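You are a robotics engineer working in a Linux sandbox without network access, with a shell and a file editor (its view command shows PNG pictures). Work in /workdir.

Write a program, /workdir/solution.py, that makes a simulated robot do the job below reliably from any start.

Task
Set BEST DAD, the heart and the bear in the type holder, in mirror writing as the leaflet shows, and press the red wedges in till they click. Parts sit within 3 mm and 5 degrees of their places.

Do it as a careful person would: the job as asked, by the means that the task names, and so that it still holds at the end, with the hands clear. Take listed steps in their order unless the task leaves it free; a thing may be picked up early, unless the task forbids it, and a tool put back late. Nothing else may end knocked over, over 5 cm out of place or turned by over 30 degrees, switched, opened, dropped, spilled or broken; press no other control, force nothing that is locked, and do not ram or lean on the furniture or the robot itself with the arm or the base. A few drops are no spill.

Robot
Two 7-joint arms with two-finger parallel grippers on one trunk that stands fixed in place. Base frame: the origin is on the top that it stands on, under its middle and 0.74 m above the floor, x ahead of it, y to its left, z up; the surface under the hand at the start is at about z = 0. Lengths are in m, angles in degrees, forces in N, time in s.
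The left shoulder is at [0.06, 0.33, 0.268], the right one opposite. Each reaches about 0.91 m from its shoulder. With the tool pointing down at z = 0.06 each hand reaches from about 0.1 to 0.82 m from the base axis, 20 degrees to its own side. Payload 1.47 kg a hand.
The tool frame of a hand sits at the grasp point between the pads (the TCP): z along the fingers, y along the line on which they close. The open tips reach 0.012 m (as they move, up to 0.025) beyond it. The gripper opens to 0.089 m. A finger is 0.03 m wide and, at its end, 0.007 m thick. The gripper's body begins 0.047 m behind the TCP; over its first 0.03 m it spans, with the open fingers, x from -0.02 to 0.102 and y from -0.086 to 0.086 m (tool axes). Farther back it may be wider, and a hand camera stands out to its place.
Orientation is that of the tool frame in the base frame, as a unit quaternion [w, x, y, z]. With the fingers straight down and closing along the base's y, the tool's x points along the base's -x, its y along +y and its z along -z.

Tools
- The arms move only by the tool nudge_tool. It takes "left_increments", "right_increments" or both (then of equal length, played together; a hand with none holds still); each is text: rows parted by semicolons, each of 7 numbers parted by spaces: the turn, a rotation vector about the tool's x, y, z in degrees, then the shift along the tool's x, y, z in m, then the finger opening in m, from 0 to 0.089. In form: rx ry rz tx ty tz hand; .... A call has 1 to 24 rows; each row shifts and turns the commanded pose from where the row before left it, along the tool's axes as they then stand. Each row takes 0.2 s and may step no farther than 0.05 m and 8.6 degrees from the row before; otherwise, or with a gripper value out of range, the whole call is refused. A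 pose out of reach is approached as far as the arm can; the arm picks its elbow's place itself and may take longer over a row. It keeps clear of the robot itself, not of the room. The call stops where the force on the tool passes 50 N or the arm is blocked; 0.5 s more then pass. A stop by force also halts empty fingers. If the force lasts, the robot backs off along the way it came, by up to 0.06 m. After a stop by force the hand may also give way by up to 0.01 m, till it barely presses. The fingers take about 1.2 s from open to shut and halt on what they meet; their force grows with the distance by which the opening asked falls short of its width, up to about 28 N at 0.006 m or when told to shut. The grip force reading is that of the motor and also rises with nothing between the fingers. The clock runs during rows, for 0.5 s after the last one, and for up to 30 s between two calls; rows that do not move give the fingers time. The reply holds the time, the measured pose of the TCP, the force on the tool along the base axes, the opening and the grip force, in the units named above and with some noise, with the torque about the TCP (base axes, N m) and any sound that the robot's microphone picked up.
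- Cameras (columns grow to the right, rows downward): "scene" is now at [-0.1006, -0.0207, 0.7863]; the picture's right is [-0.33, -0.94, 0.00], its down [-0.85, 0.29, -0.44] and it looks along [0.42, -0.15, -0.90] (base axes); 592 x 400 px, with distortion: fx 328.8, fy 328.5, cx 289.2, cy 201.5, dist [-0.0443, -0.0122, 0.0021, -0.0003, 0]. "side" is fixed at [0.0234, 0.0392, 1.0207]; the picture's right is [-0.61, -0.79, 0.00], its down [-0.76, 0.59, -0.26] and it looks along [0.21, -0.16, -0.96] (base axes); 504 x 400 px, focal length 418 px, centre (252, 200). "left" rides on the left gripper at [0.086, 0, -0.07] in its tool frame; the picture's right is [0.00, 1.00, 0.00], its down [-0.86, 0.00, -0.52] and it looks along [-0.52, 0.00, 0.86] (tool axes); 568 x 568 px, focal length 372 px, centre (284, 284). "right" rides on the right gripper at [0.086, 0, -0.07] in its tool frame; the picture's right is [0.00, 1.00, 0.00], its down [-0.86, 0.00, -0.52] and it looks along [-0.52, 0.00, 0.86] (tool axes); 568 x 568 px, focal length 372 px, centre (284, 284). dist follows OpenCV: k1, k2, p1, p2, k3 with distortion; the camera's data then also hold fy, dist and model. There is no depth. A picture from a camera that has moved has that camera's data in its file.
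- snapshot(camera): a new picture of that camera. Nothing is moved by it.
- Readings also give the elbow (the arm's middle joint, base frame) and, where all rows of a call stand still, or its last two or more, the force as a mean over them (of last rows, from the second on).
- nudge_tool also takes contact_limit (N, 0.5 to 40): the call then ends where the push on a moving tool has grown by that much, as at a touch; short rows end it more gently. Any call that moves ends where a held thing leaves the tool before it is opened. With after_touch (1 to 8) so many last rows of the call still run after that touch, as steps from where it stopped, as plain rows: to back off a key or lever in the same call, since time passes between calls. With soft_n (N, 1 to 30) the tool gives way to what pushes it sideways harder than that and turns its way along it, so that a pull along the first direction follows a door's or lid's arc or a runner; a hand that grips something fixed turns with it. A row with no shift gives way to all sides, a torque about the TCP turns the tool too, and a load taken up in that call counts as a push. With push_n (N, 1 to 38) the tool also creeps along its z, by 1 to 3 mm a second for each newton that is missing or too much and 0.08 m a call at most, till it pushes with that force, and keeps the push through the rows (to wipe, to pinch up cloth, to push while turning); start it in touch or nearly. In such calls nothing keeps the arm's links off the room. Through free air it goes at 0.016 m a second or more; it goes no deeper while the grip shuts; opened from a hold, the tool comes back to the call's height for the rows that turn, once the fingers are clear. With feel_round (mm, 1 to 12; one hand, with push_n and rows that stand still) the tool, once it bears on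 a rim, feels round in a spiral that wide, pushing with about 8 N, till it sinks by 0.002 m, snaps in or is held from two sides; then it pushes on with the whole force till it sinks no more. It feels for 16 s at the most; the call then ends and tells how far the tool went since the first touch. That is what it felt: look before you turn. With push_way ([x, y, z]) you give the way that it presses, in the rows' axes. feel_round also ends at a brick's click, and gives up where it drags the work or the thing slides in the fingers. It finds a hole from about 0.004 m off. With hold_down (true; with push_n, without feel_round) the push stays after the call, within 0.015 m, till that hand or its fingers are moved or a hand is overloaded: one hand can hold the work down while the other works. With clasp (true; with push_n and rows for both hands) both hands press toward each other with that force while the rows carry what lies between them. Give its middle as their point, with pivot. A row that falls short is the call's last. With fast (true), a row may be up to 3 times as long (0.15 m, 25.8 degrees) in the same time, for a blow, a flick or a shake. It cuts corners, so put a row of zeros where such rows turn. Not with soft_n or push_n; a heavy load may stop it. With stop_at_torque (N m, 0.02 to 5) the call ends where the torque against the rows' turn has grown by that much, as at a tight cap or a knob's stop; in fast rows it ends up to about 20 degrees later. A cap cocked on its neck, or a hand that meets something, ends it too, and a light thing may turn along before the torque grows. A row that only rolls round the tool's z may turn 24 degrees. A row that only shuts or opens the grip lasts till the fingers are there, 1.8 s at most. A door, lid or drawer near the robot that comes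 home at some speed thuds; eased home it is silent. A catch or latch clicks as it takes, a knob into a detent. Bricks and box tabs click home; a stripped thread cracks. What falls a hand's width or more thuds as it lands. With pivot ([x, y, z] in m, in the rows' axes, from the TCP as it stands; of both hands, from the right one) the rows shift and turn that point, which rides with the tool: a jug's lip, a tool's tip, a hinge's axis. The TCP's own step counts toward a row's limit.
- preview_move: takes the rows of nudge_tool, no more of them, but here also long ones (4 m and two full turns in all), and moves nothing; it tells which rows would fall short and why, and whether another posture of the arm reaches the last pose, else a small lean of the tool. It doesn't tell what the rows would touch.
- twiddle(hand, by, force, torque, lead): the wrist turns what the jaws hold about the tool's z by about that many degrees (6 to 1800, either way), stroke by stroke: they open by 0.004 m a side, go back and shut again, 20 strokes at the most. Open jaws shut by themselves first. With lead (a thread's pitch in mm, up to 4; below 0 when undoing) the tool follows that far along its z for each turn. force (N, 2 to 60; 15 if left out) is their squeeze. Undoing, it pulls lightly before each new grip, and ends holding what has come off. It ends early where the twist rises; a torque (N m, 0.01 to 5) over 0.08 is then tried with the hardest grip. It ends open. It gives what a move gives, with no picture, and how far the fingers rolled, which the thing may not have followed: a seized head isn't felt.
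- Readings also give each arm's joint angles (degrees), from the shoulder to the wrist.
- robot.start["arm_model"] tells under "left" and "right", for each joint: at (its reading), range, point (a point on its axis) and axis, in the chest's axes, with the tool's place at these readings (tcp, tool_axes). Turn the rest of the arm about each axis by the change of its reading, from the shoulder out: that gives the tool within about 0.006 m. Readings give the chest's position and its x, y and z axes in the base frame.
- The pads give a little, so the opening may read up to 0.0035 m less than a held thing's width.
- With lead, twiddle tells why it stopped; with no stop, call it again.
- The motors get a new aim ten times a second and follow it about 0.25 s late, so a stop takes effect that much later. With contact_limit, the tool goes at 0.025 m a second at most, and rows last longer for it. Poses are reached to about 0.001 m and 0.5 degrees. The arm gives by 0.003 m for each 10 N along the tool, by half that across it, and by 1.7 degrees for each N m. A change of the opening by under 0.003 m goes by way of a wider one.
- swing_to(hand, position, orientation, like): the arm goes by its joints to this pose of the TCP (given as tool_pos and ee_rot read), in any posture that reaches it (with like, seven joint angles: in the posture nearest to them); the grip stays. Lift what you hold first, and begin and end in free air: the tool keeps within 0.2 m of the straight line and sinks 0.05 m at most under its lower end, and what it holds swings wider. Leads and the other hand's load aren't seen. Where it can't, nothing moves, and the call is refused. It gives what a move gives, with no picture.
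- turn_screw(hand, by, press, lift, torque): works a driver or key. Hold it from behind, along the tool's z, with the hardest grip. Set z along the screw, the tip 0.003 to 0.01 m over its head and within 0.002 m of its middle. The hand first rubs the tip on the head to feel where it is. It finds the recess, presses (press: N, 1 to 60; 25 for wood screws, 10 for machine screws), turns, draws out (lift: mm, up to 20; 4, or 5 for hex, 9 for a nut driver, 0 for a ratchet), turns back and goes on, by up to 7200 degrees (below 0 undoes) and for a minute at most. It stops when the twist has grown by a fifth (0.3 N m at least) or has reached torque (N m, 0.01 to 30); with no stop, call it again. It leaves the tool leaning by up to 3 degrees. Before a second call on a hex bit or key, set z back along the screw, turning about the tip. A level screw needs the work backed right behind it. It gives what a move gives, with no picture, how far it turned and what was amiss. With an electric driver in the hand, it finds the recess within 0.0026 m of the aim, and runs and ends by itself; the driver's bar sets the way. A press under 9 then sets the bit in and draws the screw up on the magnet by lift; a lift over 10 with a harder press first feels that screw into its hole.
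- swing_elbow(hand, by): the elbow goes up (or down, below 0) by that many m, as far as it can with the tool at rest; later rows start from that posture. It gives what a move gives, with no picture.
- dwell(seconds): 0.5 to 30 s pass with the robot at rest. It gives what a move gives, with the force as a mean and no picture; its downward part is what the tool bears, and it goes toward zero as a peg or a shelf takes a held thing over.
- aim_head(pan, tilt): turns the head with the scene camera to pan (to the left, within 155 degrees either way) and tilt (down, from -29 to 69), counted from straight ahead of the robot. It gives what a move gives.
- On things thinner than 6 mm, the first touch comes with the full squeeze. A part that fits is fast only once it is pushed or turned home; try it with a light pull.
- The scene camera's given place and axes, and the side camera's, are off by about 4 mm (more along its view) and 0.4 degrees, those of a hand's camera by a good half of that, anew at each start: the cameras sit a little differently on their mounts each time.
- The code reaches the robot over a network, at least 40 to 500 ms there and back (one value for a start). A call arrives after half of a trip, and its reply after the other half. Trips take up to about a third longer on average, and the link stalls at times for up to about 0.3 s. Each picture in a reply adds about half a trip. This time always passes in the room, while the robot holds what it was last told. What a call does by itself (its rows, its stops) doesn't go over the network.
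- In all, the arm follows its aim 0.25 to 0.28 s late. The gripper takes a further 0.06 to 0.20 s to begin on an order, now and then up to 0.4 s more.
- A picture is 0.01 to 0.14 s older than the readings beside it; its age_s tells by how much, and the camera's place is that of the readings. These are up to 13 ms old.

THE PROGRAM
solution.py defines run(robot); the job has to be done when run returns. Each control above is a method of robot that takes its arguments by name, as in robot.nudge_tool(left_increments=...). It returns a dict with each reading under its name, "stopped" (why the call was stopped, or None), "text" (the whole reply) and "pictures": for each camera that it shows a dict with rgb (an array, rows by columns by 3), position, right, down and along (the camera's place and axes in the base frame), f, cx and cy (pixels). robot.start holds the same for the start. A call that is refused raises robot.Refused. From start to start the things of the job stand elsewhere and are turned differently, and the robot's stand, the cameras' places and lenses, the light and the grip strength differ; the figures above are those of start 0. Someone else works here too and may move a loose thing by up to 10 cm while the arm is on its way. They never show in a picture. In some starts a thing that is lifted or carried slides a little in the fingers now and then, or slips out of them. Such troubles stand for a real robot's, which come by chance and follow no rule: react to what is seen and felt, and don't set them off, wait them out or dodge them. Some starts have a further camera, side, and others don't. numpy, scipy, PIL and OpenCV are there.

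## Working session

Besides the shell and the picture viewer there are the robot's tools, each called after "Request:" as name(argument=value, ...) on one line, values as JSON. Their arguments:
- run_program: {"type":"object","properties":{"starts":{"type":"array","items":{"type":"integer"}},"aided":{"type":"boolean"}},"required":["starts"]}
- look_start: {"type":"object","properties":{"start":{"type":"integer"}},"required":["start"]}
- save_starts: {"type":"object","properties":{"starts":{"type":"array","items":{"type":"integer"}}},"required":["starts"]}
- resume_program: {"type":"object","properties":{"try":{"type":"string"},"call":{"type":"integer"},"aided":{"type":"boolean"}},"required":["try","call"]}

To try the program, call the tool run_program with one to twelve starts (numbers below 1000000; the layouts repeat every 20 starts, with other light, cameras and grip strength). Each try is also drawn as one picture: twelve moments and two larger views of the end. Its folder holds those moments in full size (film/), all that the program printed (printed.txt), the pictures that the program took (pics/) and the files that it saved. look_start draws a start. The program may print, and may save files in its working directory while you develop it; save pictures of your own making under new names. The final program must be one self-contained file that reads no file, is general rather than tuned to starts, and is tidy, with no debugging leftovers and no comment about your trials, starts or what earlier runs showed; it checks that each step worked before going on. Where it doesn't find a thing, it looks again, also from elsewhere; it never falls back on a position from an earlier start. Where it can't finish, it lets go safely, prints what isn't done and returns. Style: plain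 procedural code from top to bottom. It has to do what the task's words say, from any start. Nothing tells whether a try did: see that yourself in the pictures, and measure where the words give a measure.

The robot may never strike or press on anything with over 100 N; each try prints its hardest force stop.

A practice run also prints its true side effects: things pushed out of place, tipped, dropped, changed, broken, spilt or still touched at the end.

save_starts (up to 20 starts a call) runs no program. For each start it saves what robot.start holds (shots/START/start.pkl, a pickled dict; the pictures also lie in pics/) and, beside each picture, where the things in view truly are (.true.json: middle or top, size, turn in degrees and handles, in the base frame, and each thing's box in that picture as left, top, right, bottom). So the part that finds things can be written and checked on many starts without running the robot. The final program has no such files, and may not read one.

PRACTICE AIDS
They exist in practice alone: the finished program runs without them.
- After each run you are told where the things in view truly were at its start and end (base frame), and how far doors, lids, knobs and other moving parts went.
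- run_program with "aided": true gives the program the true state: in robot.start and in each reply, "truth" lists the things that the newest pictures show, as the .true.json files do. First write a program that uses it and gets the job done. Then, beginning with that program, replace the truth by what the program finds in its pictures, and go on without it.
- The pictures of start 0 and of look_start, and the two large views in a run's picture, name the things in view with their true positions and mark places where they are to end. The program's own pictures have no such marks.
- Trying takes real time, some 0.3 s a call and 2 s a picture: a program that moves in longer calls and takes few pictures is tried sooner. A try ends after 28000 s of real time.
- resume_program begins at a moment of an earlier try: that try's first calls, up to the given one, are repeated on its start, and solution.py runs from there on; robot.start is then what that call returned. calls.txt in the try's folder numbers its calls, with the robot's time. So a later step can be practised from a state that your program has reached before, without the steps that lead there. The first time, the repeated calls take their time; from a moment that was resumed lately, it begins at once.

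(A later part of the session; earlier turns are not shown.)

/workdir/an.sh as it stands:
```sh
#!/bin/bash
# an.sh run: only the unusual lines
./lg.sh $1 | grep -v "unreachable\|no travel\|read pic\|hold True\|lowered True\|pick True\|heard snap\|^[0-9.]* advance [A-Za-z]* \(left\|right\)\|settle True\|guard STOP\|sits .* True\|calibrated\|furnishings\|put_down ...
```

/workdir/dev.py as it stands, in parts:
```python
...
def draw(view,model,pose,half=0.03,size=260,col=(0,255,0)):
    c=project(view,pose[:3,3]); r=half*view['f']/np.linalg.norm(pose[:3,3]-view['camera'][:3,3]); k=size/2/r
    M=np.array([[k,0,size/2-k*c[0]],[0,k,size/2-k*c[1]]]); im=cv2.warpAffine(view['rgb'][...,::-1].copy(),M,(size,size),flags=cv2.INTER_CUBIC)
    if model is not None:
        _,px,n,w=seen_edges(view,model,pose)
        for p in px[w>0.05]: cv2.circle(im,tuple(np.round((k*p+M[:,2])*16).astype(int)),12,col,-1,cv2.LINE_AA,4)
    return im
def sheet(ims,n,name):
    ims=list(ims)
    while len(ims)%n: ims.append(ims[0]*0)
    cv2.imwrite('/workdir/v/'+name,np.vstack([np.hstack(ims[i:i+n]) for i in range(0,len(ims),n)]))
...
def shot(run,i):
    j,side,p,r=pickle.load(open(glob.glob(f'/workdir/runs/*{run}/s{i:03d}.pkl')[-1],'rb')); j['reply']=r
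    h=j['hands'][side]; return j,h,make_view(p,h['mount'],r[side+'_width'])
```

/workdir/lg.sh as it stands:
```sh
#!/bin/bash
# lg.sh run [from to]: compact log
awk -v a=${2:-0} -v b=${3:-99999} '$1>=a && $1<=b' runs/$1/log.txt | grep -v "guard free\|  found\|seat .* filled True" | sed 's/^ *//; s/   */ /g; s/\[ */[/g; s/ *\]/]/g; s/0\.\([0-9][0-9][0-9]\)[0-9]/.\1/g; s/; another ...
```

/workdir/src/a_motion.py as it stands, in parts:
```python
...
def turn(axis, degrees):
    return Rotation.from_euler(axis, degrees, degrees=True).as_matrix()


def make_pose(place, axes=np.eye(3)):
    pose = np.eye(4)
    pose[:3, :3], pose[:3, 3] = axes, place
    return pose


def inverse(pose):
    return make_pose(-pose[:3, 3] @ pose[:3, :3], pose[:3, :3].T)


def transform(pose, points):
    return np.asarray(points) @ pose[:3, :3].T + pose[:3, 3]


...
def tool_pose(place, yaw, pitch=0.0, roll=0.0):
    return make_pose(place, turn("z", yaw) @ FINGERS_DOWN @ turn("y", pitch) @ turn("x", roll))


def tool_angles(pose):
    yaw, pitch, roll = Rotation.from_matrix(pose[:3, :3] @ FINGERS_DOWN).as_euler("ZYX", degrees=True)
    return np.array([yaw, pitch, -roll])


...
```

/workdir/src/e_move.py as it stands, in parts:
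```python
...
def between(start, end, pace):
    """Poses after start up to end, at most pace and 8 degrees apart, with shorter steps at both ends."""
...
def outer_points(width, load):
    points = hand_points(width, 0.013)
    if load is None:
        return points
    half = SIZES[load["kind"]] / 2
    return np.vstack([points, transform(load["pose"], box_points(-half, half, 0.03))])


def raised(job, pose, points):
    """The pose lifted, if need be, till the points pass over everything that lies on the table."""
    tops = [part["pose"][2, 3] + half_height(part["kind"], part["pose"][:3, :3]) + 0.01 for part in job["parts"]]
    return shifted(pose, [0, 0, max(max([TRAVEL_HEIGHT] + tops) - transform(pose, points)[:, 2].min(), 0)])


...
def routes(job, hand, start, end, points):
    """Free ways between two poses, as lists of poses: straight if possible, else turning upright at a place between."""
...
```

```bash
cd /workdir && ./lg.sh 022_start76 716 3200 | grep -v "unreachable\|no travel\|swing\|read pic\|hold True\|^[0-9.]* advance [A-Za-z]* \(left\|right\)" | cut -c1-130 | head -75
```

```text
716.1 pick True (.302 -.157 .047 | -155 -0 -0) open 0.034 w .021 in hand [9. 0. 27.6]
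727.6 guard STOP off [1. 1.3 18.3] F [-1.2, -0.4, 0.9] w .021 
735.9 guard STOP off [-0.1 -0.8 18.5] F [-0.9, -0.6, 1.6] w .021 
744.2 guard STOP off [0.7 0.4 18.3] F [0.4, 0.4, 1.4] w .021 
754.1 guard STOP off [-0. 0.6 18.4] F [-0.3, -0.3, 1.4] w .021 
755.4 lowered False height 33.0
755.4 # empty_hand
763.9 guard STOP off [-0.3 -0.4 5.8] F [-0.4, 0.6, 0.5] w .021 
766.8 put_down (.333 -.145 .047 | 90 -0 -0) T +z0 (.332 -.154 .019) yaw -90.0 sc 0 sh 0.00 lead 0
766.8 seat T filled False clicked False
782.1 pick True (.332 -.146 .047 | 90 -0 -0) open 0.034 w .021 in hand [9. 0. 27.6]
791.3 guard STOP off [0.6 -0.5 18.5] F [-0.2, -0.3, 1.4] w .021 
799.6 guard STOP off [0.2 1.1 18.4] F [-1.0, -0.2, 1.8] w .021 
808.0 guard STOP off [0.3 0. 18.4] F [-0.2, 0.5, 0.9] w .021 
818.2 settle True [1.4 0.2] -> 1.6 calls 3
819.5 guard STOP off [1.4 1.1 18.5] F [-0.1, -0.6, 1.8] w .021 
820.8 lowered False height 33.7
820.8 # empty_hand
829.2 guard STOP off [-0.4 -1.1 6.2] F [-0.3, 0.5, -0.6] w .021 
831.9 put_down (.333 -.145 .047 | 90 -0 -0) T +z0 (.332 -.155 .019) yaw -90.0 sc 0 sh 0.00 lead 0
831.9 seat T filled False clicked False
844.0 pick True (.332 -.146 .047 | 90 -0 -0) open 0.034 w 0.022 in hand [9. 0. 27.6]
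849.9 guard STOP off [0.7 1.4 18.1] F [-1.2, -0.3, 1.8] w 0.022 
859.9 guard STOP off [-0. 0.7 18.1] F [0.3, 0.0, 1.5] w 0.022 
866.5 guard STOP off [0.5 -0.3 17.9] F [0.1, -0.1, 1.0] w 0.022 
873.1 guard STOP off [0.3 -0.1 18.2] F [0.5, -0.2, 0.1] w 0.022 
874.4 lowered False height 33.2
874.4 # empty_hand
886.4 guard STOP off [0.8 -0.3 5.8] F [0.1, -0.5, 0.9] w 0.022 
889.3 put_down (.333 -.145 .048 | 90 -0 -0) T +z0 (.333 -.154 .019) yaw -90.0 sc 0 sh 0.00 lead 0
889.3 seat T filled False clicked False
900.0 settle True [1.5 0.2] -> 0.1 calls 3
906.6 pick True (.333 -.146 .047 | 90 -0 -0) open 0.034 w 0.022 in hand [9. 0. 27.6]
912.5 guard STOP off [-0. 0.5 18.] F [-0.2, 0.4, 2.4] w 0.022 
922.4 guard STOP off [0.7 0.6 18.2] F [-0.7, -0.4, 1.9] w 0.022 
929.0 guard STOP off [0.3 0.9 17.7] F [-1.4, 0.0, 0.7] w 0.022 
941.6 guard STOP off [0.5 0.6 3.1] F [0.0, -0.4, 0.1] w 0.022 
941.6 lowered True height 0.1
990.0 pick True (.166 -.085 .047 | 87 -0 0) open 0.034 w .022 in hand [0. -0. 27.6]
1004.9 settle True [0.6 0.1] -> 0.4 calls 3
1007.9 guard STOP off [0.1 0.9 3.4] F [-0.4, -0.2, 0.1] w .022 
1007.9 lowered True height 0.4
1046.1 pick True (.123 .014 .032 | -128 -30 0) open 0.034 w .022 in hand [-4.6 0. 27.9]
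1063.9 guard STOP off [1.7 -0.3 9.2] F [-1.3, 0.6, 2.5] w .022 
1067.0 put_down (.134 -.003 .028 | -8 60 -0) A +z0 (.115 -.000 .014) yaw 171.8 sc 0 sh 0.00 lead 0
1088.5 pick True (.121 -.001 .038 | 173 -0 -0) open 0.034 w 0.022 in hand [-7. -0. 27.6]
1099.9 settle True [0.9 0.2] -> 0.6 calls 3
1105.3 guard STOP off [0.3 -0.3 3.3] F [0.7, -0.5, -0.4] w 0.022 
1105.3 lowered True height 0.3
1147.4 pick True (.295 -.323 .038 | -79 0 -0) open 0.034 w .021 in hand [8. 0. 27.6]
1162.0 settle True [1.3 0.2] -> 0.6 calls 3
1169.4 settle True [1.5 0.2] -> 0.9 calls 3
1172.3 guard STOP off [-0.3 0.5 3.6] F [-0.1, -0.9, 0.8] w .021 
1172.3 lowered True height 0.5
1204.3 pick True (.128 -.151 .042 | 171 -36 0) open 0.034 w .022 in hand [11.5 0. 30.7]
1221.5 settle True [0.8 0.2] -> 0.5 calls 3
1224.8 guard STOP off [0.5 1.6 3.2] F [0.7, -0.3, 0.5] w .022 
1224.8 lowered True height 0.2
1278.2 pick True (.236 -.261 .045 | -91 -19 1) open 0.064 w .052 in hand [11.5 0. 27.7]
1289.3 guard STOP off [0.1 0. 3.3] F [0.0, -0.7, 0.2] w .052 
1289.3 lowered True height 0.3
1321.8 sits E True pic 85 [1.1 0.1 0.1][0. -0. 0.2] 0.51
1321.8 sits S False pic 85 [0.1 0.8 0.][-0. 0. 0.8] 0.21
1321.8 review 4 BE..DADhb... [.270 -.000]
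1321.8 # look_again
1347.9 sits E True pic 89 [0.9 0.1 0.1][0. -0. 0.5] 0.52
1347.9 sits S False pic 89 [-0. 0.7 0.][-0. 0. 0.5] 0.21
1347.9 review 4 BE..DADhb... [2.7e-01 -2.0e-04]
1387.1 askew pic 95 3 [0.31 0.09 0.02] None
1387.1 clear_away left T +z0 (.291 -.027 .024) yaw -89.3 sc 106 sh 0.54 lead 41
1422.9 settle True [1.7 0.1] -> 1.1 calls 3
1430.2 pick False (.291 -.026 .052 | 90 0 -0) open 0.034 w .033 in hand [-0. -0. 27.6]
1430.2 clear -> False
1430.2 # look_again
1448.6 sits S False pic 100 [-0. -0.2 0.][0. 0. -0.3] 0.20
```

```bash
cd /workdir && python - <<'E'
exec(open('dev.py').read())
ims=[]
for i in (33,34,44,45,48,55,58,60,82,83,84,85):
    j,h,v=shot('022_start76',i)
    im=draw(v,None,j['holder']@j['seats'][2]['pose'],half=0.05,size=320); cv2.putText(im,'%d t%.0f'%(i,j['reply']['time']),(4,16),0,.6,(0,255,0),2); ims.append(im)
sheet(ims,4,'a.png')
E
```

```text
(no output)
```

View /workdir/v/a.png

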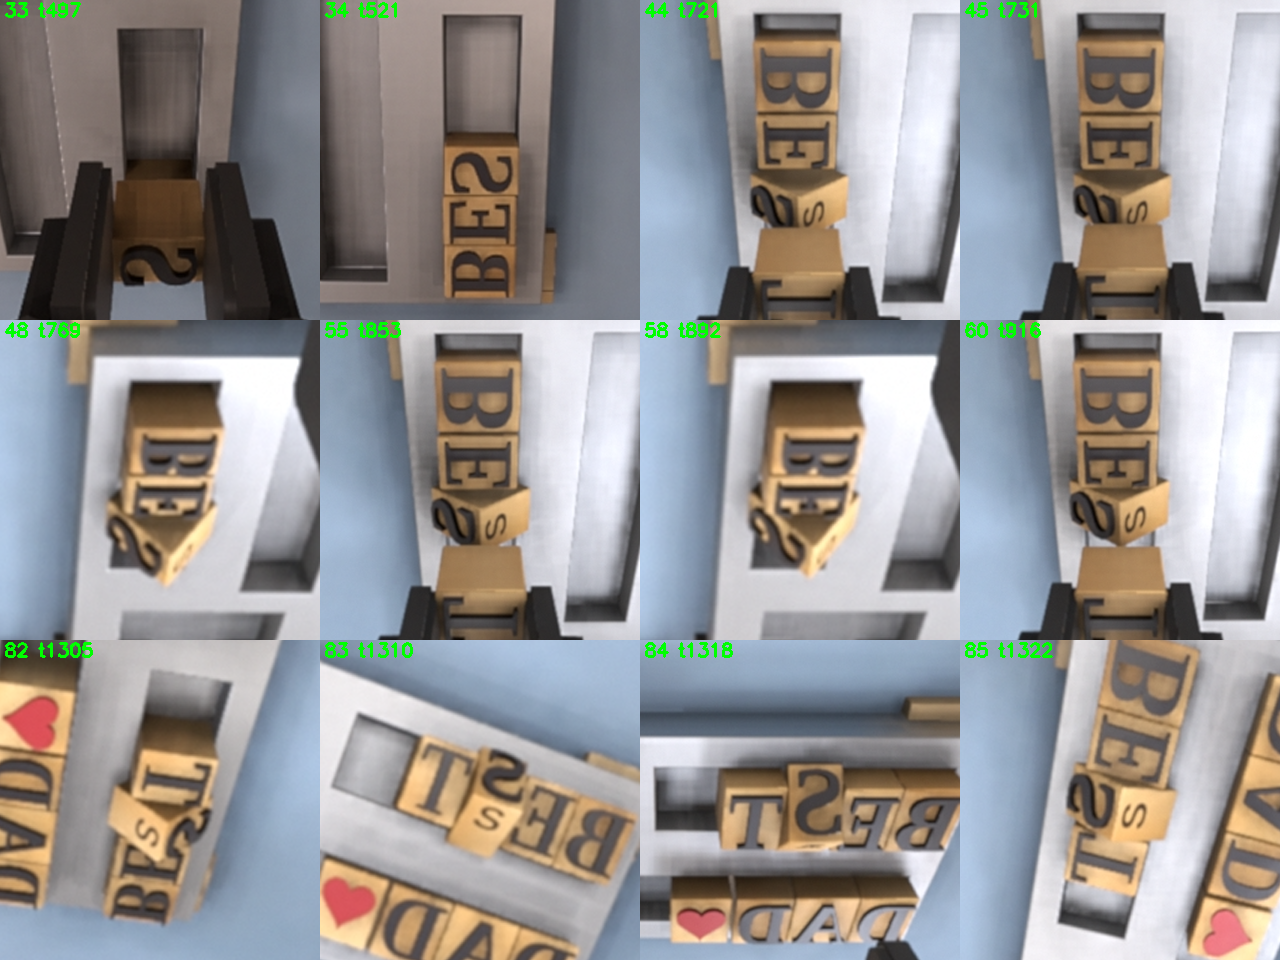

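```bash
cd /workdir && awk '$1>=520 && $1<=722' runs/022_start76/log.txt | grep -v "unreachable\|no travel\|advance" | cut -c1-170; python - <<'E'
exec(open('dev.py').read())
ims=[]
for i in (35,36,37,38,39,40,41,42):
    j,h,v=shot('022_start76',i)
    p=[p for p in j['parts'] if np.linalg.norm(p['pose'][:2,3]-v['tool'][:2,3])<.09]
    im=cv2.resize(v['rgb'][...,::-1],(320,320),interpolation=cv2.INTER_AREA); cv2.putText(im,'%d t%.0f'%(i,j['reply']['time']),(4,16),0,.6,(0,255,0),2); ims.append(im)
sheet(ims,4,'a.png')
E
```

```text
 520.8 seat S filled True clicked False
 543.5      swing right (0.2495 0.0800 0.1603 | -30 0 -0) [ -33   -8   97  127   10   52 -112] [ 37   2  28 127  -1  52 -84] off plain 28
 546.1    read pic 35 1 T +y0 (0.1349 0.1623 0.0111) yaw -100.9 sc 35 sh 0.67 lead 0
 555.8    read pic 36 2 T -z0 (0.1349 0.1622 0.0111) yaw -101.6 sc 74 sh 0.61 lead 3
 570.5    read pic 37 3 T -z0 (0.1349 0.1622 0.0110) yaw -101.5 sc 118 sh 0.62 lead 1
 575.0    read pic 38 4 T -z0 (0.1349 0.1622 0.0109) yaw 78.6 sc 157 sh 0.61 lead 0
 593.5   pick True (0.1521 0.1587 0.0327 | 169 -30 0) open 0.029  w 0.0169 in hand [-4.4  0.  27.6]
 601.4      guard STOP off [0.1 0.3 8.4] F [0.5, 0.0, 0.3] w 0.0168 
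 604.3   put_down (0.3262 -0.1338 0.0376 | 109 60 -0) T +y0 (0.3333 -0.1542 0.0328) yaw 18.6 sc 0 sh 0.00 lead 0
 609.5    read pic 39 1 T -z0 (0.3313 -0.1502 0.0210) yaw 24.6 sc 45 sh 0.75 lead 4
 622.3    read pic 40 2 T -z0 (0.3313 -0.1501 0.0210) yaw 24.5 sc 87 sh 0.72 lead 14
 638.6   pick True (0.3239 -0.1340 0.0427 | -65 -30 -0) open 0.029  w 0.017 in hand [-4.4  0.  27.6]
 649.4      guard STOP off [-0.1 -0.5  5.7] F [-0.7, -0.2, 1.3] w 0.0167 
 652.3   put_down (0.2982 -0.1961 0.0376 | -65 60 0) T -y0 (0.2892 -0.1770 0.0204) yaw 24.5 sc 0 sh 0.00 lead 0
 656.1    read pic 41 1 T -y0 (0.2887 -0.1764 0.0204) yaw 24.5 sc 69 sh 0.69 lead 24
 664.1    read pic 42 2 T -y0 (0.2889 -0.1767 0.0202) yaw 24.7 sc 122 sh 0.65 lead 28
 674.6      settle True [0.9 0.3] -> 0.4 calls 3
 684.7   pick True (0.2813 -0.1604 0.0415 | -65 -30 -0) open 0.029  w 0.0174 in hand [-4.8  0.  27.5]
 693.8      guard STOP off [0.4 0.6 6.7] F [1.3, 0.5, 1.0] w 0.0168 
 696.7   put_down (0.3201 -0.1738 0.0376 | -65 60 -0) T +z0 (0.3118 -0.1541 0.0202) yaw 24.6 sc 0 sh 0.00 lead 0
 706.5    read pic 43 1 T +z0 (0.3110 -0.1540 0.0197) yaw 24.8 sc 76 sh 0.69 lead 20
 716.1   pick True (0.3028 -0.1577 0.0473 | -155 -0 -0) open 0.034  w 0.0219 in hand [ 9.   0.  27.6]
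 720.9    hold True pic 44 [ 0.1 -0.1 -0. ][-0. -0.  0.] free [-0.  -0.1 -0.5][ 0.1 -1.7  0.4] holder [0.6 0.1] -89.97 sh [0.57 0.58 0.78]
```

View /workdir/v/a.png

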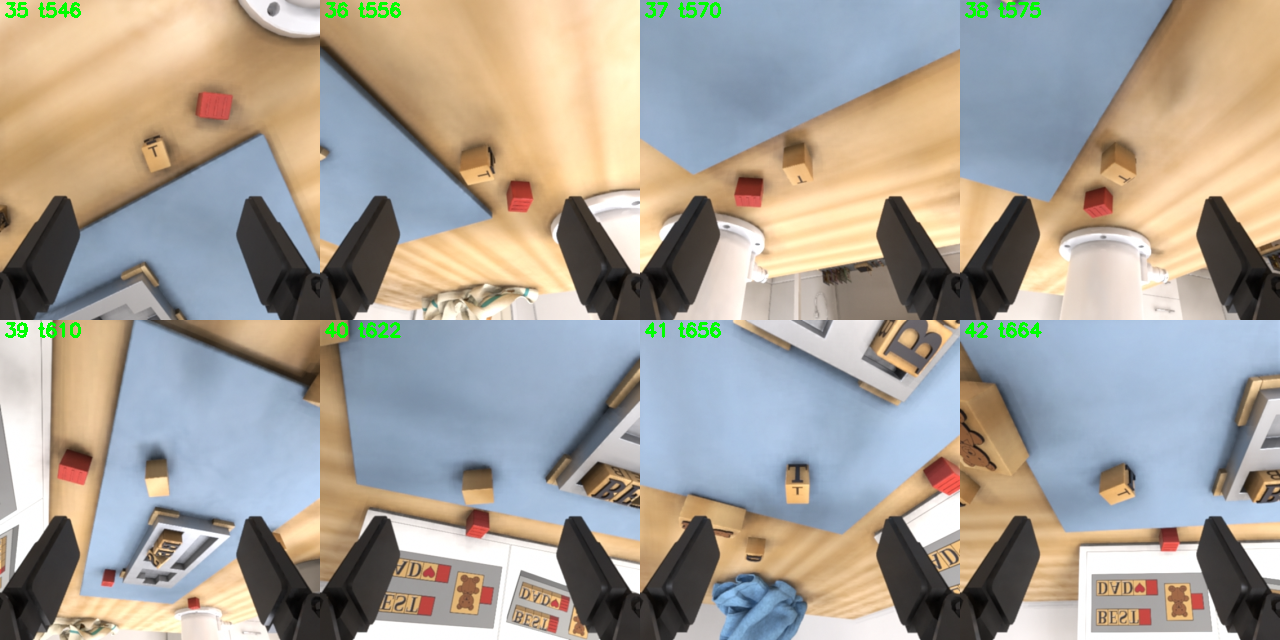

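```bash
cd /workdir && python - <<'E'
exec(open('dev.py').read())
j,h,v=shot('022_start76',38)
tool=tool_pose([0.1521,0.1587,0.0327],169,-30); end=tool_pose([0.3262,-0.1338,0.0376],109,60)
part=make_pose([0.1349,0.1622,0.0109],turn('z',78.6)@turn('x',180))
load={'kind':'T','pose':inverse(tool)@part}
pts=outer_points(0.008,load)
start=raised(j,tool,pts)
way=next(routes(j,h,start,end,pts))
for a,b in zip([start]+way,way):
    for p in between(a,b,.045):
        q=transform(p,pts); k=q[:,2].argmin(); print(np.round(q[k]*1000,1),np.round(tool_angles(p)))
print(j['holder']@j['seats'][2]['pose'])
E
```

```text
[126.9 150.5  46. ] [168. -28.  -0.]
[138.3 136.6  43.8] [165. -24.  -0.]
[149.8 122.3  41.7] [162. -19.  -0.]
[161.4 107.6  39.9] [159. -15.  -0.]
[173.   92.7  38.3] [156. -10.  -0.]
[184.7  77.3  37. ] [153.  -5.  -0.]
[196.3  61.7  35.9] [150.  -1.  -0.]
[207.8  45.7  35.1] [147.   4.  -0.]
[219.1  29.4  34.6] [144.   8.  -0.]
[230.3  12.8  34.4] [141.  13.  -0.]
[241.2  -4.   34.4] [137.  17.  -0.]
[251.9 -21.1  34.7] [134.  22.  -0.]
[262.3 -38.4  35.2] [131.  26.  -0.]
[272.4 -55.7  36.1] [128.  31.  -0.]
[282.2 -73.2  37.1] [125.  35.  -0.]
[291.6 -90.8  38.5] [122.  40.  -0.]
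[ 300.7 -108.3   40. ] [119.  45.  -0.]
[ 309.4 -125.8   41.8] [116.  49.  -0.]
[ 317.8 -143.1   43.8] [113.  54.  -0.]
[ 325.8 -160.4   46.1] [110.  58.  -0.]
[ 322. -147.   47.] [109.  60.  -0.]
[[-0.    1.    0.    0.29]
 [-1.   -0.    0.   -0.04]
 [ 0.    0.    1.    0.02]
 [ 0.    0.    0.    1.  ]]
```

```bash
cd /workdir && ./lg.sh 022_start76 1387 3200 | grep -v "unreachable\|no travel\|swing\|hold True\|settle True\|sits . True\|look_again\|read pic" | cut -c1-130 | head -90
```

```text
1387.1 askew pic 95 3 [0.31 0.09 0.02] None
1387.1 clear_away left T +z0 (.291 -.027 .024) yaw -89.3 sc 106 sh 0.54 lead 41
1430.2 pick False (.291 -.026 .052 | 90 0 -0) open 0.034 w .033 in hand [-0. -0. 27.6]
1430.2 clear -> False
1448.6 sits S False pic 100 [-0. -0.2 0.][0. 0. -0.3] 0.20
1448.6 review 4 BE..DADhb... [2.702e-01 -2.000e-04]
1488.6 askew pic 106 3 [0.284 -0.029 0.02] T +z1 (.292 -.027 .024) yaw -89.4 sc 130 sh 0.55 lead 33
1488.6 askew pic 106 3 [0.308 0.091 0.02] None
1488.6 askew pic 106 3 [0.306 -0.091 0.02] None
1488.6 clear_away right T +z1 (.292 -.027 .024) yaw -89.4 sc 130 sh 0.55 lead 33
1548.3 pick False (.291 -.027 .052 | -89 0 -0) open 0.034 w 0.034 in hand [0. -0. 27.6]
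1548.3 clear -> False
1566.8 sits S False pic 112 [-0. 0.7 0.1][-0. 0. -0.] 0.20
1566.8 review 4 BE..DADhb... [.269 -.000]
1606.9 askew pic 118 3 [0.308 -0.088 0.02] None
1606.9 clear_away left T +z0 (.291 -.027 .024) yaw -89.3 sc 99 sh 0.53 lead 45
1644.9 pick False (.292 -.026 .051 | 90 0 0) open 0.034 w .034 in hand [0. 0. 27.6]
1644.9 clear -> False
1663.4 sits S False pic 123 [0.1 1.1 0.1][-0. 0. 0.8] 0.23
1663.4 review 4 BE..DADhb... [2.7e-01 -2.0e-04]
1696.9 askew pic 129 3 [0.31 0.089 0.02] None
1696.9 askew pic 129 3 [0.23 -0.086 0.02] None
1696.9 askew pic 129 3 [0.306 -0.09 0.02] None
1696.9 clear_away right T +z0 (.291 -.027 .024) yaw -89.1 sc 115 sh 0.56 lead 36
1768.6 pick False (.291 -.027 .052 | 90 0 -0) open 0.034 w .033 in hand [0. 0. 27.6]
1768.6 clear -> False
1794.5 sits S False pic 135 [-0.5 0.7 0.][-0. -0. -0.7] 0.21
1794.5 review 4 BE..DADhb... [2.7e-01 -2.0e-04]
1834.7 askew pic 141 3 [0.309 0.09 0.02] None
1834.7 clear_away left T +z0 (.291 -.026 .024) yaw -89.5 sc 89 sh 0.50 lead 36
1880.3 pick True (.291 -.025 .051 | 90 0 -0) open 0.034 w .021 in hand [0. 0. 27.6]
1888.9 guard STOP off [-1.3 0. 11.1] F [0.2, 0.0, 1.5] w .021 
1891.6 put_down (.333 .175 .047 | 90 0 -0) T +z0 (.331 .175 .024) yaw -89.8 sc 0 sh 0.00 lead 0
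1891.6 clear -> False
1910.7 sits S False pic 146 [-0.1 -0.2 -0.][0. 0. 0.3] 0.18
1910.7 review 4 BE..DADhb... [2.702e-01 -2.000e-04]
1950.9 askew pic 152 3 [0.295 -0.038 0.02] S -y44 (.291 -.042 .029) yaw -89.7 sc 105 sh 0.60 lead 105
1950.9 clear_away right S -y44 (.291 -.042 .029) yaw -89.7 sc 105 sh 0.60 lead 105
1992.3 askew pic 154 2 [0.291 -0.043 0.029] E -z39 (.298 -.039 .036) yaw -87.1 sc 26 sh 0.46 lead 1
2004.6 askew pic 155 3 [0.291 -0.043 0.029] E +y14 (.295 -.042 .024) yaw -92.2 sc 21 sh 0.36 lead 1
2004.6 clear -> True
2044.4 sits S False pic 159 [-0.2 -0.1 -0.][-0. -0. 0.3] 0.16
2044.4 review 4 BE..DADhb... [2.701e-01 -2.000e-04]
2079.1 askew pic 165 3 [0.281 -0.035 0.02] S -y44 (.291 -.042 .028) yaw -89.4 sc 111 sh 0.61 lead 111
2079.1 clear_away left S -y44 (.291 -.042 .028) yaw -89.4 sc 111 sh 0.61 lead 111
2120.8 askew pic 167 2 [0.291 -0.043 0.029] B -x33 (.292 -.043 .024) yaw -125.7 sc 19 sh 0.42 lead 3
2133.1 askew pic 168 3 [0.291 -0.043 0.029] D -x25 (.294 -.044 .023) yaw -116.2 sc 28 sh 0.40 lead 1
2149.7 askew pic 169 4 [0.291 -0.043 0.029] S +z23 (.293 -.042 .024) yaw -84.0 sc 48 sh 0.39 lead 16
2149.7 clear -> True
2192.8 sits S False pic 173 [-0. 0.9 0.][-0. 0. 0.2] 0.19
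2192.8 review 4 BE..DADhb... [2.701e-01 -2.000e-04]
2227.1 askew pic 179 3 [0.294 -0.039 0.02] S -y44 (.291 -.042 .028) yaw -89.1 sc 114 sh 0.63 lead 114
2227.1 clear_away right S -y44 (.291 -.042 .028) yaw -89.1 sc 114 sh 0.63 lead 114
2266.7 askew pic 181 2 [0.291 -0.043 0.029] D -z41 (.297 -.042 .036) yaw 179.9 sc 27 sh 0.48 lead 3
2278.0 askew pic 182 3 [0.291 -0.043 0.029] D +z10 (.286 -.056 .021) yaw 13.7 sc 12 sh 0.48 lead 4
2278.0 clear -> True
2315.5 sits S False pic 186 [-0.3 0.3 0.][-0. 0. -0.1] 0.16
2315.5 review 4 BE..DADhb... [2.701e-01 -2.000e-04]
2355.8 askew pic 192 3 [0.281 -0.035 0.02] S -y43 (.291 -.042 .028) yaw -89.2 sc 124 sh 0.65 lead 124
2355.8 clear_away left S -y43 (.291 -.042 .028) yaw -89.2 sc 124 sh 0.65 lead 124
2412.0 askew pic 195 3 [0.296 -0.045 0.025] S -y44 (.291 -.042 .028) yaw -89.3 sc 83 sh 0.68 lead 29
2440.8 !! stopped in row 4 (left hand): the held thing left the tool; the commanded pose is now the measured one
2440.8 ! nudge_tool left heard None | stopped stopped in row 4 (left hand): the held thing left the tool; the commanded pose is no
2440.8 # empty_hand
2444.7 pick False (.298 -.030 .052 | -120 0 -0) open 0.041 LOOSE w .043 in hand [-14. -0.4 23.2]
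2444.7 clear -> False
2470.3 sits B False pic 199 [-1.6 0.2 0.1][0.1 -0.1 0.9] 0.76
2470.3 review 4 ....DADhb... [.269 -.000]
2504.9 askew pic 205 3 [0.297 -0.04 0.02] S -y42 (.290 -.038 .029) yaw -89.1 sc 114 sh 0.61 lead 114
2504.9 askew pic 205 3 [0.309 0.087 0.02] None
2504.9 clear_away right S -y42 (.290 -.038 .029) yaw -89.1 sc 114 sh 0.61 lead 114
2545.1 askew pic 207 2 [0.291 -0.038 0.029] D -x10 (.298 -.039 .029) yaw -21.6 sc 21 sh 0.40 lead 3
2556.5 askew pic 208 3 [0.291 -0.038 0.029] S +z21 (.294 -.038 .025) yaw -91.8 sc 38 sh 0.37 lead 2
2556.5 clear -> True
2556.5 clear_away right E +z0 (.291 -.056 .025) yaw -89.6 sc 132 sh 0.57 lead 16
2575.4 guard STOP off [0.9 1.2 18.] F [-0.3, 0.5, 1.1] w .027 
2576.7 pick False (.290 -.056 .052 | -180 -0 0) open 0.028 LOOSE w .027 in hand [0. 0. 27.6]
2576.7 clear -> False
2597.3 sits B False pic 213 [-0.4 0.3 0.][0. -0. 0.4] 0.26
2597.3 review 4 ....DADhb... [.269 -.000]
2630.7 askew pic 219 3 [0.295 -0.039 0.02] S -y43 (.290 -.038 .028) yaw -89.6 sc 132 sh 0.64 lead 61
2630.7 clear_away left S -y43 (.290 -.038 .028) yaw -89.6 sc 132 sh 0.64 lead 61
2672.0 askew pic 221 2 [0.29 -0.038 0.029] S +z30 (.289 -.034 .023) yaw -99.1 sc 42 sh 0.48 lead 22
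2683.2 askew pic 222 3 [0.29 -0.038 0.029] D +x29 (.292 -.039 .023) yaw 64.6 sc 17 sh 0.35 lead 1
2683.2 clear -> True
2683.2 clear_away left E +z0 (.290 -.056 .024) yaw -89.9 sc 115 sh 0.54 lead 14
2706.7 guard STOP off [-0.2 0.2 1.6] F [0.4, 0.3, 0.9] w 0.034 
2708.0 pick False (.290 -.046 .052 | -89 -0 0) open 0.034 w 0.034 in hand [-9.5 0. 27.6]
2708.0 clear -> False
2733.9 sits B False pic 227 [-1.5 0.2 0.][0.1 -0. 1.4] 0.44
```

```bash
cd /workdir && for s in 69 70 71 72 73 75 77 78 79; do echo "== $s"; ./an.sh 022_start$s | grep -v "review 4 BESTDADhb\.\.\.\|end calls" | cut -c1-135; done
```

```text
== 69
251.2 askew pic 19 2 [0.088 0.026 0.011] bear -x19 (.094 .010 .014) yaw -83.6 sc -2 sh 0.24 lead -2
263.1 askew pic 20 3 [0.088 0.026 0.011] T +x27 (.094 .005 .015) yaw 79.8 sc -16 sh 0.18 lead -16
263.1 advance -> False
263.1 # look_again
298.5 review 4 B........... [.269 .100]
== 70
225.9 advance -> None
280.6 pick False (.118 .174 .042 | -30 28 0) open 0.028 w .028 in hand [-16.1 0. 27.3]
280.6 advance -> False
280.6 # look_again
308.4 review 4 B........... [.270 .099]
351.3 advance -> None
== 71
287.3 askew pic 22 2 [0.231 0.05 0.019] D -y25 (.211 .064 .025) yaw 7.6 sc -4 sh 0.23 lead -4
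296.0 askew pic 23 3 [0.231 0.05 0.019] S +y23 (.213 .035 .027) yaw -1.1 sc -22 sh 0.17 lead -22
296.0 advance -> False
296.0 # look_again
324.1 review 4 BE.......... [3.2e-01 3.0e-04]
865.5 !! stopped in row 11 (right hand): the held thing left the tool; the commanded pose is now the measured one
865.5 ! nudge_tool right heard None | stopped stopped in row 11 (right hand): the held thing left the tool; the commanded pose is now t
865.5 lowered False height 33.5
865.5 # empty_hand
869.2 seat heart filled False clicked False
869.2 advance -> False
869.2 # look_again
893.1 review 4 BESTDAD..... [3.199e-01 2.000e-04]
1253.0 advance -> None
== 72
== 73
163.9 askew pic 16 2 [0.195 0.008 0.009] E +y38 (.180 -.011 .017) yaw -38.7 sc -4 sh 0.23 lead -4
173.0 askew pic 17 3 [0.195 0.008 0.009] bear -z35 (.193 -.005 .015) yaw 179.7 sc -22 sh 0.19 lead -22
173.0 advance -> False
173.0 # look_again
198.7 review 4 ............ [3.201e-01 1.000e-04]
== 75
234.1 askew pic 19 2 [0.239 -0.002 0.02] None
247.4 askew pic 20 3 [0.239 -0.002 0.02] None
247.4 advance -> False
247.4 # look_again
279.6 review 4 B........... [.319 0.1]
== 77
569.8 ! nudge_tool left heard None | stopped stopped in row 4 (left hand): the arm was blocked (arm near the robot's body); the command
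== 78
378.0 pick False (.333 .028 .047 | -112 -0 0) open 0.034 w .034 in hand [-10. -0. 27.6]
378.0 advance -> False
378.0 # look_again
400.7 review 4 BE.......... [0.32 -.100]
1121.4 hold False pic 72 [-0. 0.1 0.][0.3 -4.8 -0.] free [-0. 0.1 0.][0.3 -4.8 -0.] holder [0. 0.] -89.72 sh [0.6 0.6 0.75]
1121.4 lowered False height 33.5
1121.4 # empty_hand
1138.1 seat wedge filled False clicked False
== 79
```

```bash
cd /workdir && awk '$1>=535 && $1<=600' runs/022_start77/log.txt | cut -c1-250; echo; ./lg.sh 022_start70 200 400 | cut -c1-160 | head -50
```

```text
 536.9      settle True [0.9 0.2] -> 0.5 calls 3
 544.8      guard STOP off [0.3 0.4 4.1] F [-0.4, 0.1, 0.7] w 0.0222 
 544.8   lowered True height 1.1
 548.5      guard free off [-0.3  0.3 -0.6] F [-0.1, -0.1, 0.4] w 0.0222 
 554.2 seat D filled True clicked False
 554.2  advance A left A +z0 (0.1657 0.3307 0.0114) yaw -17.1 sc 178 sh 0.65 lead 95
 566.8    read pic 32 1 A +z0 (0.1651 0.3302 0.0110) yaw -16.6 sc 76 sh 0.67 lead 26
 569.8    ! nudge_tool left heard None | stopped stopped in row 4 (left hand): the arm was blocked (arm near the robot's body); the commanded pose is now the measured one | w 0.0338 F [-0.5, -0.7, 0.9] 
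 569.8      no travel left (0.1782 0.3282 0.0796 | 163 -27 0) (0.1638 0.3306 0.0427 | 163 -28 0)
 575.9      unreachable left (0.1638 0.3306 0.0427 | 163 -28 0) row 1: the arm would meet the robot's body; short by 0.009 m and 1.0 degrees; no clear posture reaches the last pose from here) of 2
 575.9      unreachable left (0.1638 0.3306 0.0427 | 163 -28 0) row 2: the arm would meet the robot's body; short by 0.01 m and 0.0 degrees; no clear posture reaches the last pose from here) of 3
 575.9      unreachable left (0.1638 0.3306 0.0427 | 163 -28 0) row 2: the arm would meet the robot's body; short by 0.009 m and 1.0 degrees; no clear posture reaches the last pose from here) of 3
 575.9      no travel left (0.3301 0.2400 0.1598 | 163 0 -0) (0.1638 0.3306 0.0427 | 163 -28 0)
 583.1      unreachable left (0.1638 0.3306 0.0427 | 163 -28 0) row 1: the arm would meet the robot's body; short by 0.009 m and 1.0 degrees; no clear posture reaches the last pose from here) of 2
 583.1      unreachable left (0.1638 0.3306 0.0427 | 163 -28 0) row 2: the arm would meet the robot's body; short by 0.01 m and 0.0 degrees; no clear posture reaches the last pose from here) of 3
 583.1      unreachable left (0.1638 0.3306 0.0427 | 163 -28 0) row 2: the arm would meet the robot's body; short by 0.009 m and 1.0 degrees; no clear posture reaches the last pose from here) of 3
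 583.1      no travel left (0.3301 0.2400 0.1598 | 163 0 -0) (0.1638 0.3306 0.0427 | 163 -28 0)
 593.5      unreachable left (0.3200 -0.1291 0.0513 | 163 -36 -0) row 1: the arm would meet the robot's body; short by 0.026 m and 0.0 degrees; another posture of the arm reaches the last pose) of 4
 593.5      unreachable left (0.3200 -0.1291 0.0513 | 163 -36 -0) row 1: the arm would meet the robot's body; short by 0.026 m and 0.0 degrees; another posture of the arm reaches the last pose) of 5
 593.5      unreachable left (0.3200 -0.1291 0.0513 | 163 -36 -0) row 1: the arm would meet the robot's body; short by 0.026 m and 0.0 degrees; another posture of the arm reaches the last pose) of 5
 593.5      unreachable left (0.3176 -0.1330 0.0513 | 133 -36 -0) row 1: the arm would meet the robot's body; short by 0.026 m and 0.0 degrees; another posture of the arm reaches the last pose) of 4
 593.5      unreachable left (0.3176 -0.1330 0.0513 | 133 -36 -0) row 1: the arm would meet the robot's body; short by 0.026 m and 0.0 degrees; another posture of the arm reaches the last pose) of 5
 593.5      unreachable left (0.3176 -0.1330 0.0513 | 133 -36 -0) row 1: the arm would meet the robot's body; short by 0.026 m and 0.0 degrees; another posture of the arm reaches the last pose) of 5
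 593.5      unreachable left (0.3136 -0.1351 0.0513 | 103 -36 -0) row 1: the arm would meet the robot's body; short by 0.026 m and 0.0 degrees; another posture of the arm reaches the last pose) of 4
 593.5      unreachable left (0.3136 -0.1351 0.0513 | 103 -36 -0) row 1: the arm would meet the robot's body; short by 0.026 m and 0.0 degrees; another posture of the arm reaches the last pose) of 5
 593.5      unreachable left (0.3136 -0.1351 0.0513 | 103 -36 -0) row 1: the arm would meet the robot's body; short by 0.026 m and 0.0 degrees; another posture of the arm reaches the last pose) of 6
 593.5      unreachable left (0.3179 -0.1206 0.0513 | -137 -36 -0) row 1: the arm would meet the robot's body; short by 0.026 m and 0.0 degrees; another posture of the arm reaches the last pose) of 4
 593.5      unreachable left (0.3179 -0.1206 0.0513 | -137 -36 -0) row 1: the arm would meet the robot's body; short by 0.026 m and 0.0 degrees; another posture of the arm reaches the last pose of 5
 593.5      unreachable left (0.3179 -0.1206 0.0513 | -137 -36 -0) row 1: the arm would meet the robot's body; short by 0.026 m and 0.0 degrees; another posture of the arm reaches the last pose) of 5
 593.5      unreachable left (0.3091 -0.1350 0.0513 | 73 -36 -0) row 1: the arm would meet the robot's body; short by 0.026 m and 0.0 degrees; another posture of the arm reaches the last pose) of 4
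 593.5      unreachable left (0.3091 -0.1350 0.0513 | 73 -36 -0) row 1: the arm would meet the robot's body; short by 0.026 m and 0.0 degrees; another posture of the arm reaches the last pose) of 5
 593.5      unreachable left (0.3091 -0.1350 0.0513 | 73 -36 -0) row 1: the arm would meet the robot's body; short by 0.026 m and 0.0 degrees; another posture of the arm reaches the last pose) of 6
 593.5      unreachable left (0.3141 -0.1182 0.0513 | -107 -36 -0) row 1: the arm would meet the robot's body; short by 0.026 m and 0.0 degrees; another posture of the arm reaches the last pose) of 4
 593.5      unreachable left (0.3141 -0.1182 0.0513 | -107 -36 -0) row 1: the arm would meet the robot's body; short by 0.026 m and 0.0 degrees; another posture of the arm reaches the last pose) of 5
 593.5      unreachable left (0.3141 -0.1182 0.0513 | -107 -36 -0) row 1: the arm would meet the robot's body; short by 0.026 m and 0.0 degrees; another posture of the arm reaches the last pose) of 6

200.4 advance E right E +z0 (.119 .173 .011) yaw 58.0 sc 147 sh 0.60 lead 51
223.0 swing right (.249 .079 .159 | 150 0 -0) [-33 -8 97 127 10 52 -112] [61 1 4 127 0 52 95] off plain 4
225.9 read pic 18 1 E +z0 (.119 .173 .011) yaw 57.8 sc 69 sh 0.66 lead 24
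225.9 advance -> None
225.9 advance E left E +z0 (.119 .173 .011) yaw 57.8 sc 69 sh 0.66 lead 24
255.7 read pic 19 1 E +z0 (.119 .174 .011) yaw 59.7 sc 79 sh 0.64 lead 18
280.6 pick False (.118 .174 .042 | -30 28 0) open 0.028 w .028 in hand [-16.1 0. 27.3]
280.6 advance -> False
280.6 # look_again
308.4 sits B True pic 23 [0.9 0.3 0.2][-0. 0.1 -0.] 0.50
308.4 review 4 B........... [.270 .099]
351.3 advance E right E +z0 (.094 .233 .010) yaw 56.3 sc 102 sh 0.68 lead 28
351.3 advance -> None
351.3 advance E left E +z0 (.094 .233 .010) yaw 56.3 sc 102 sh 0.68 lead 28
```

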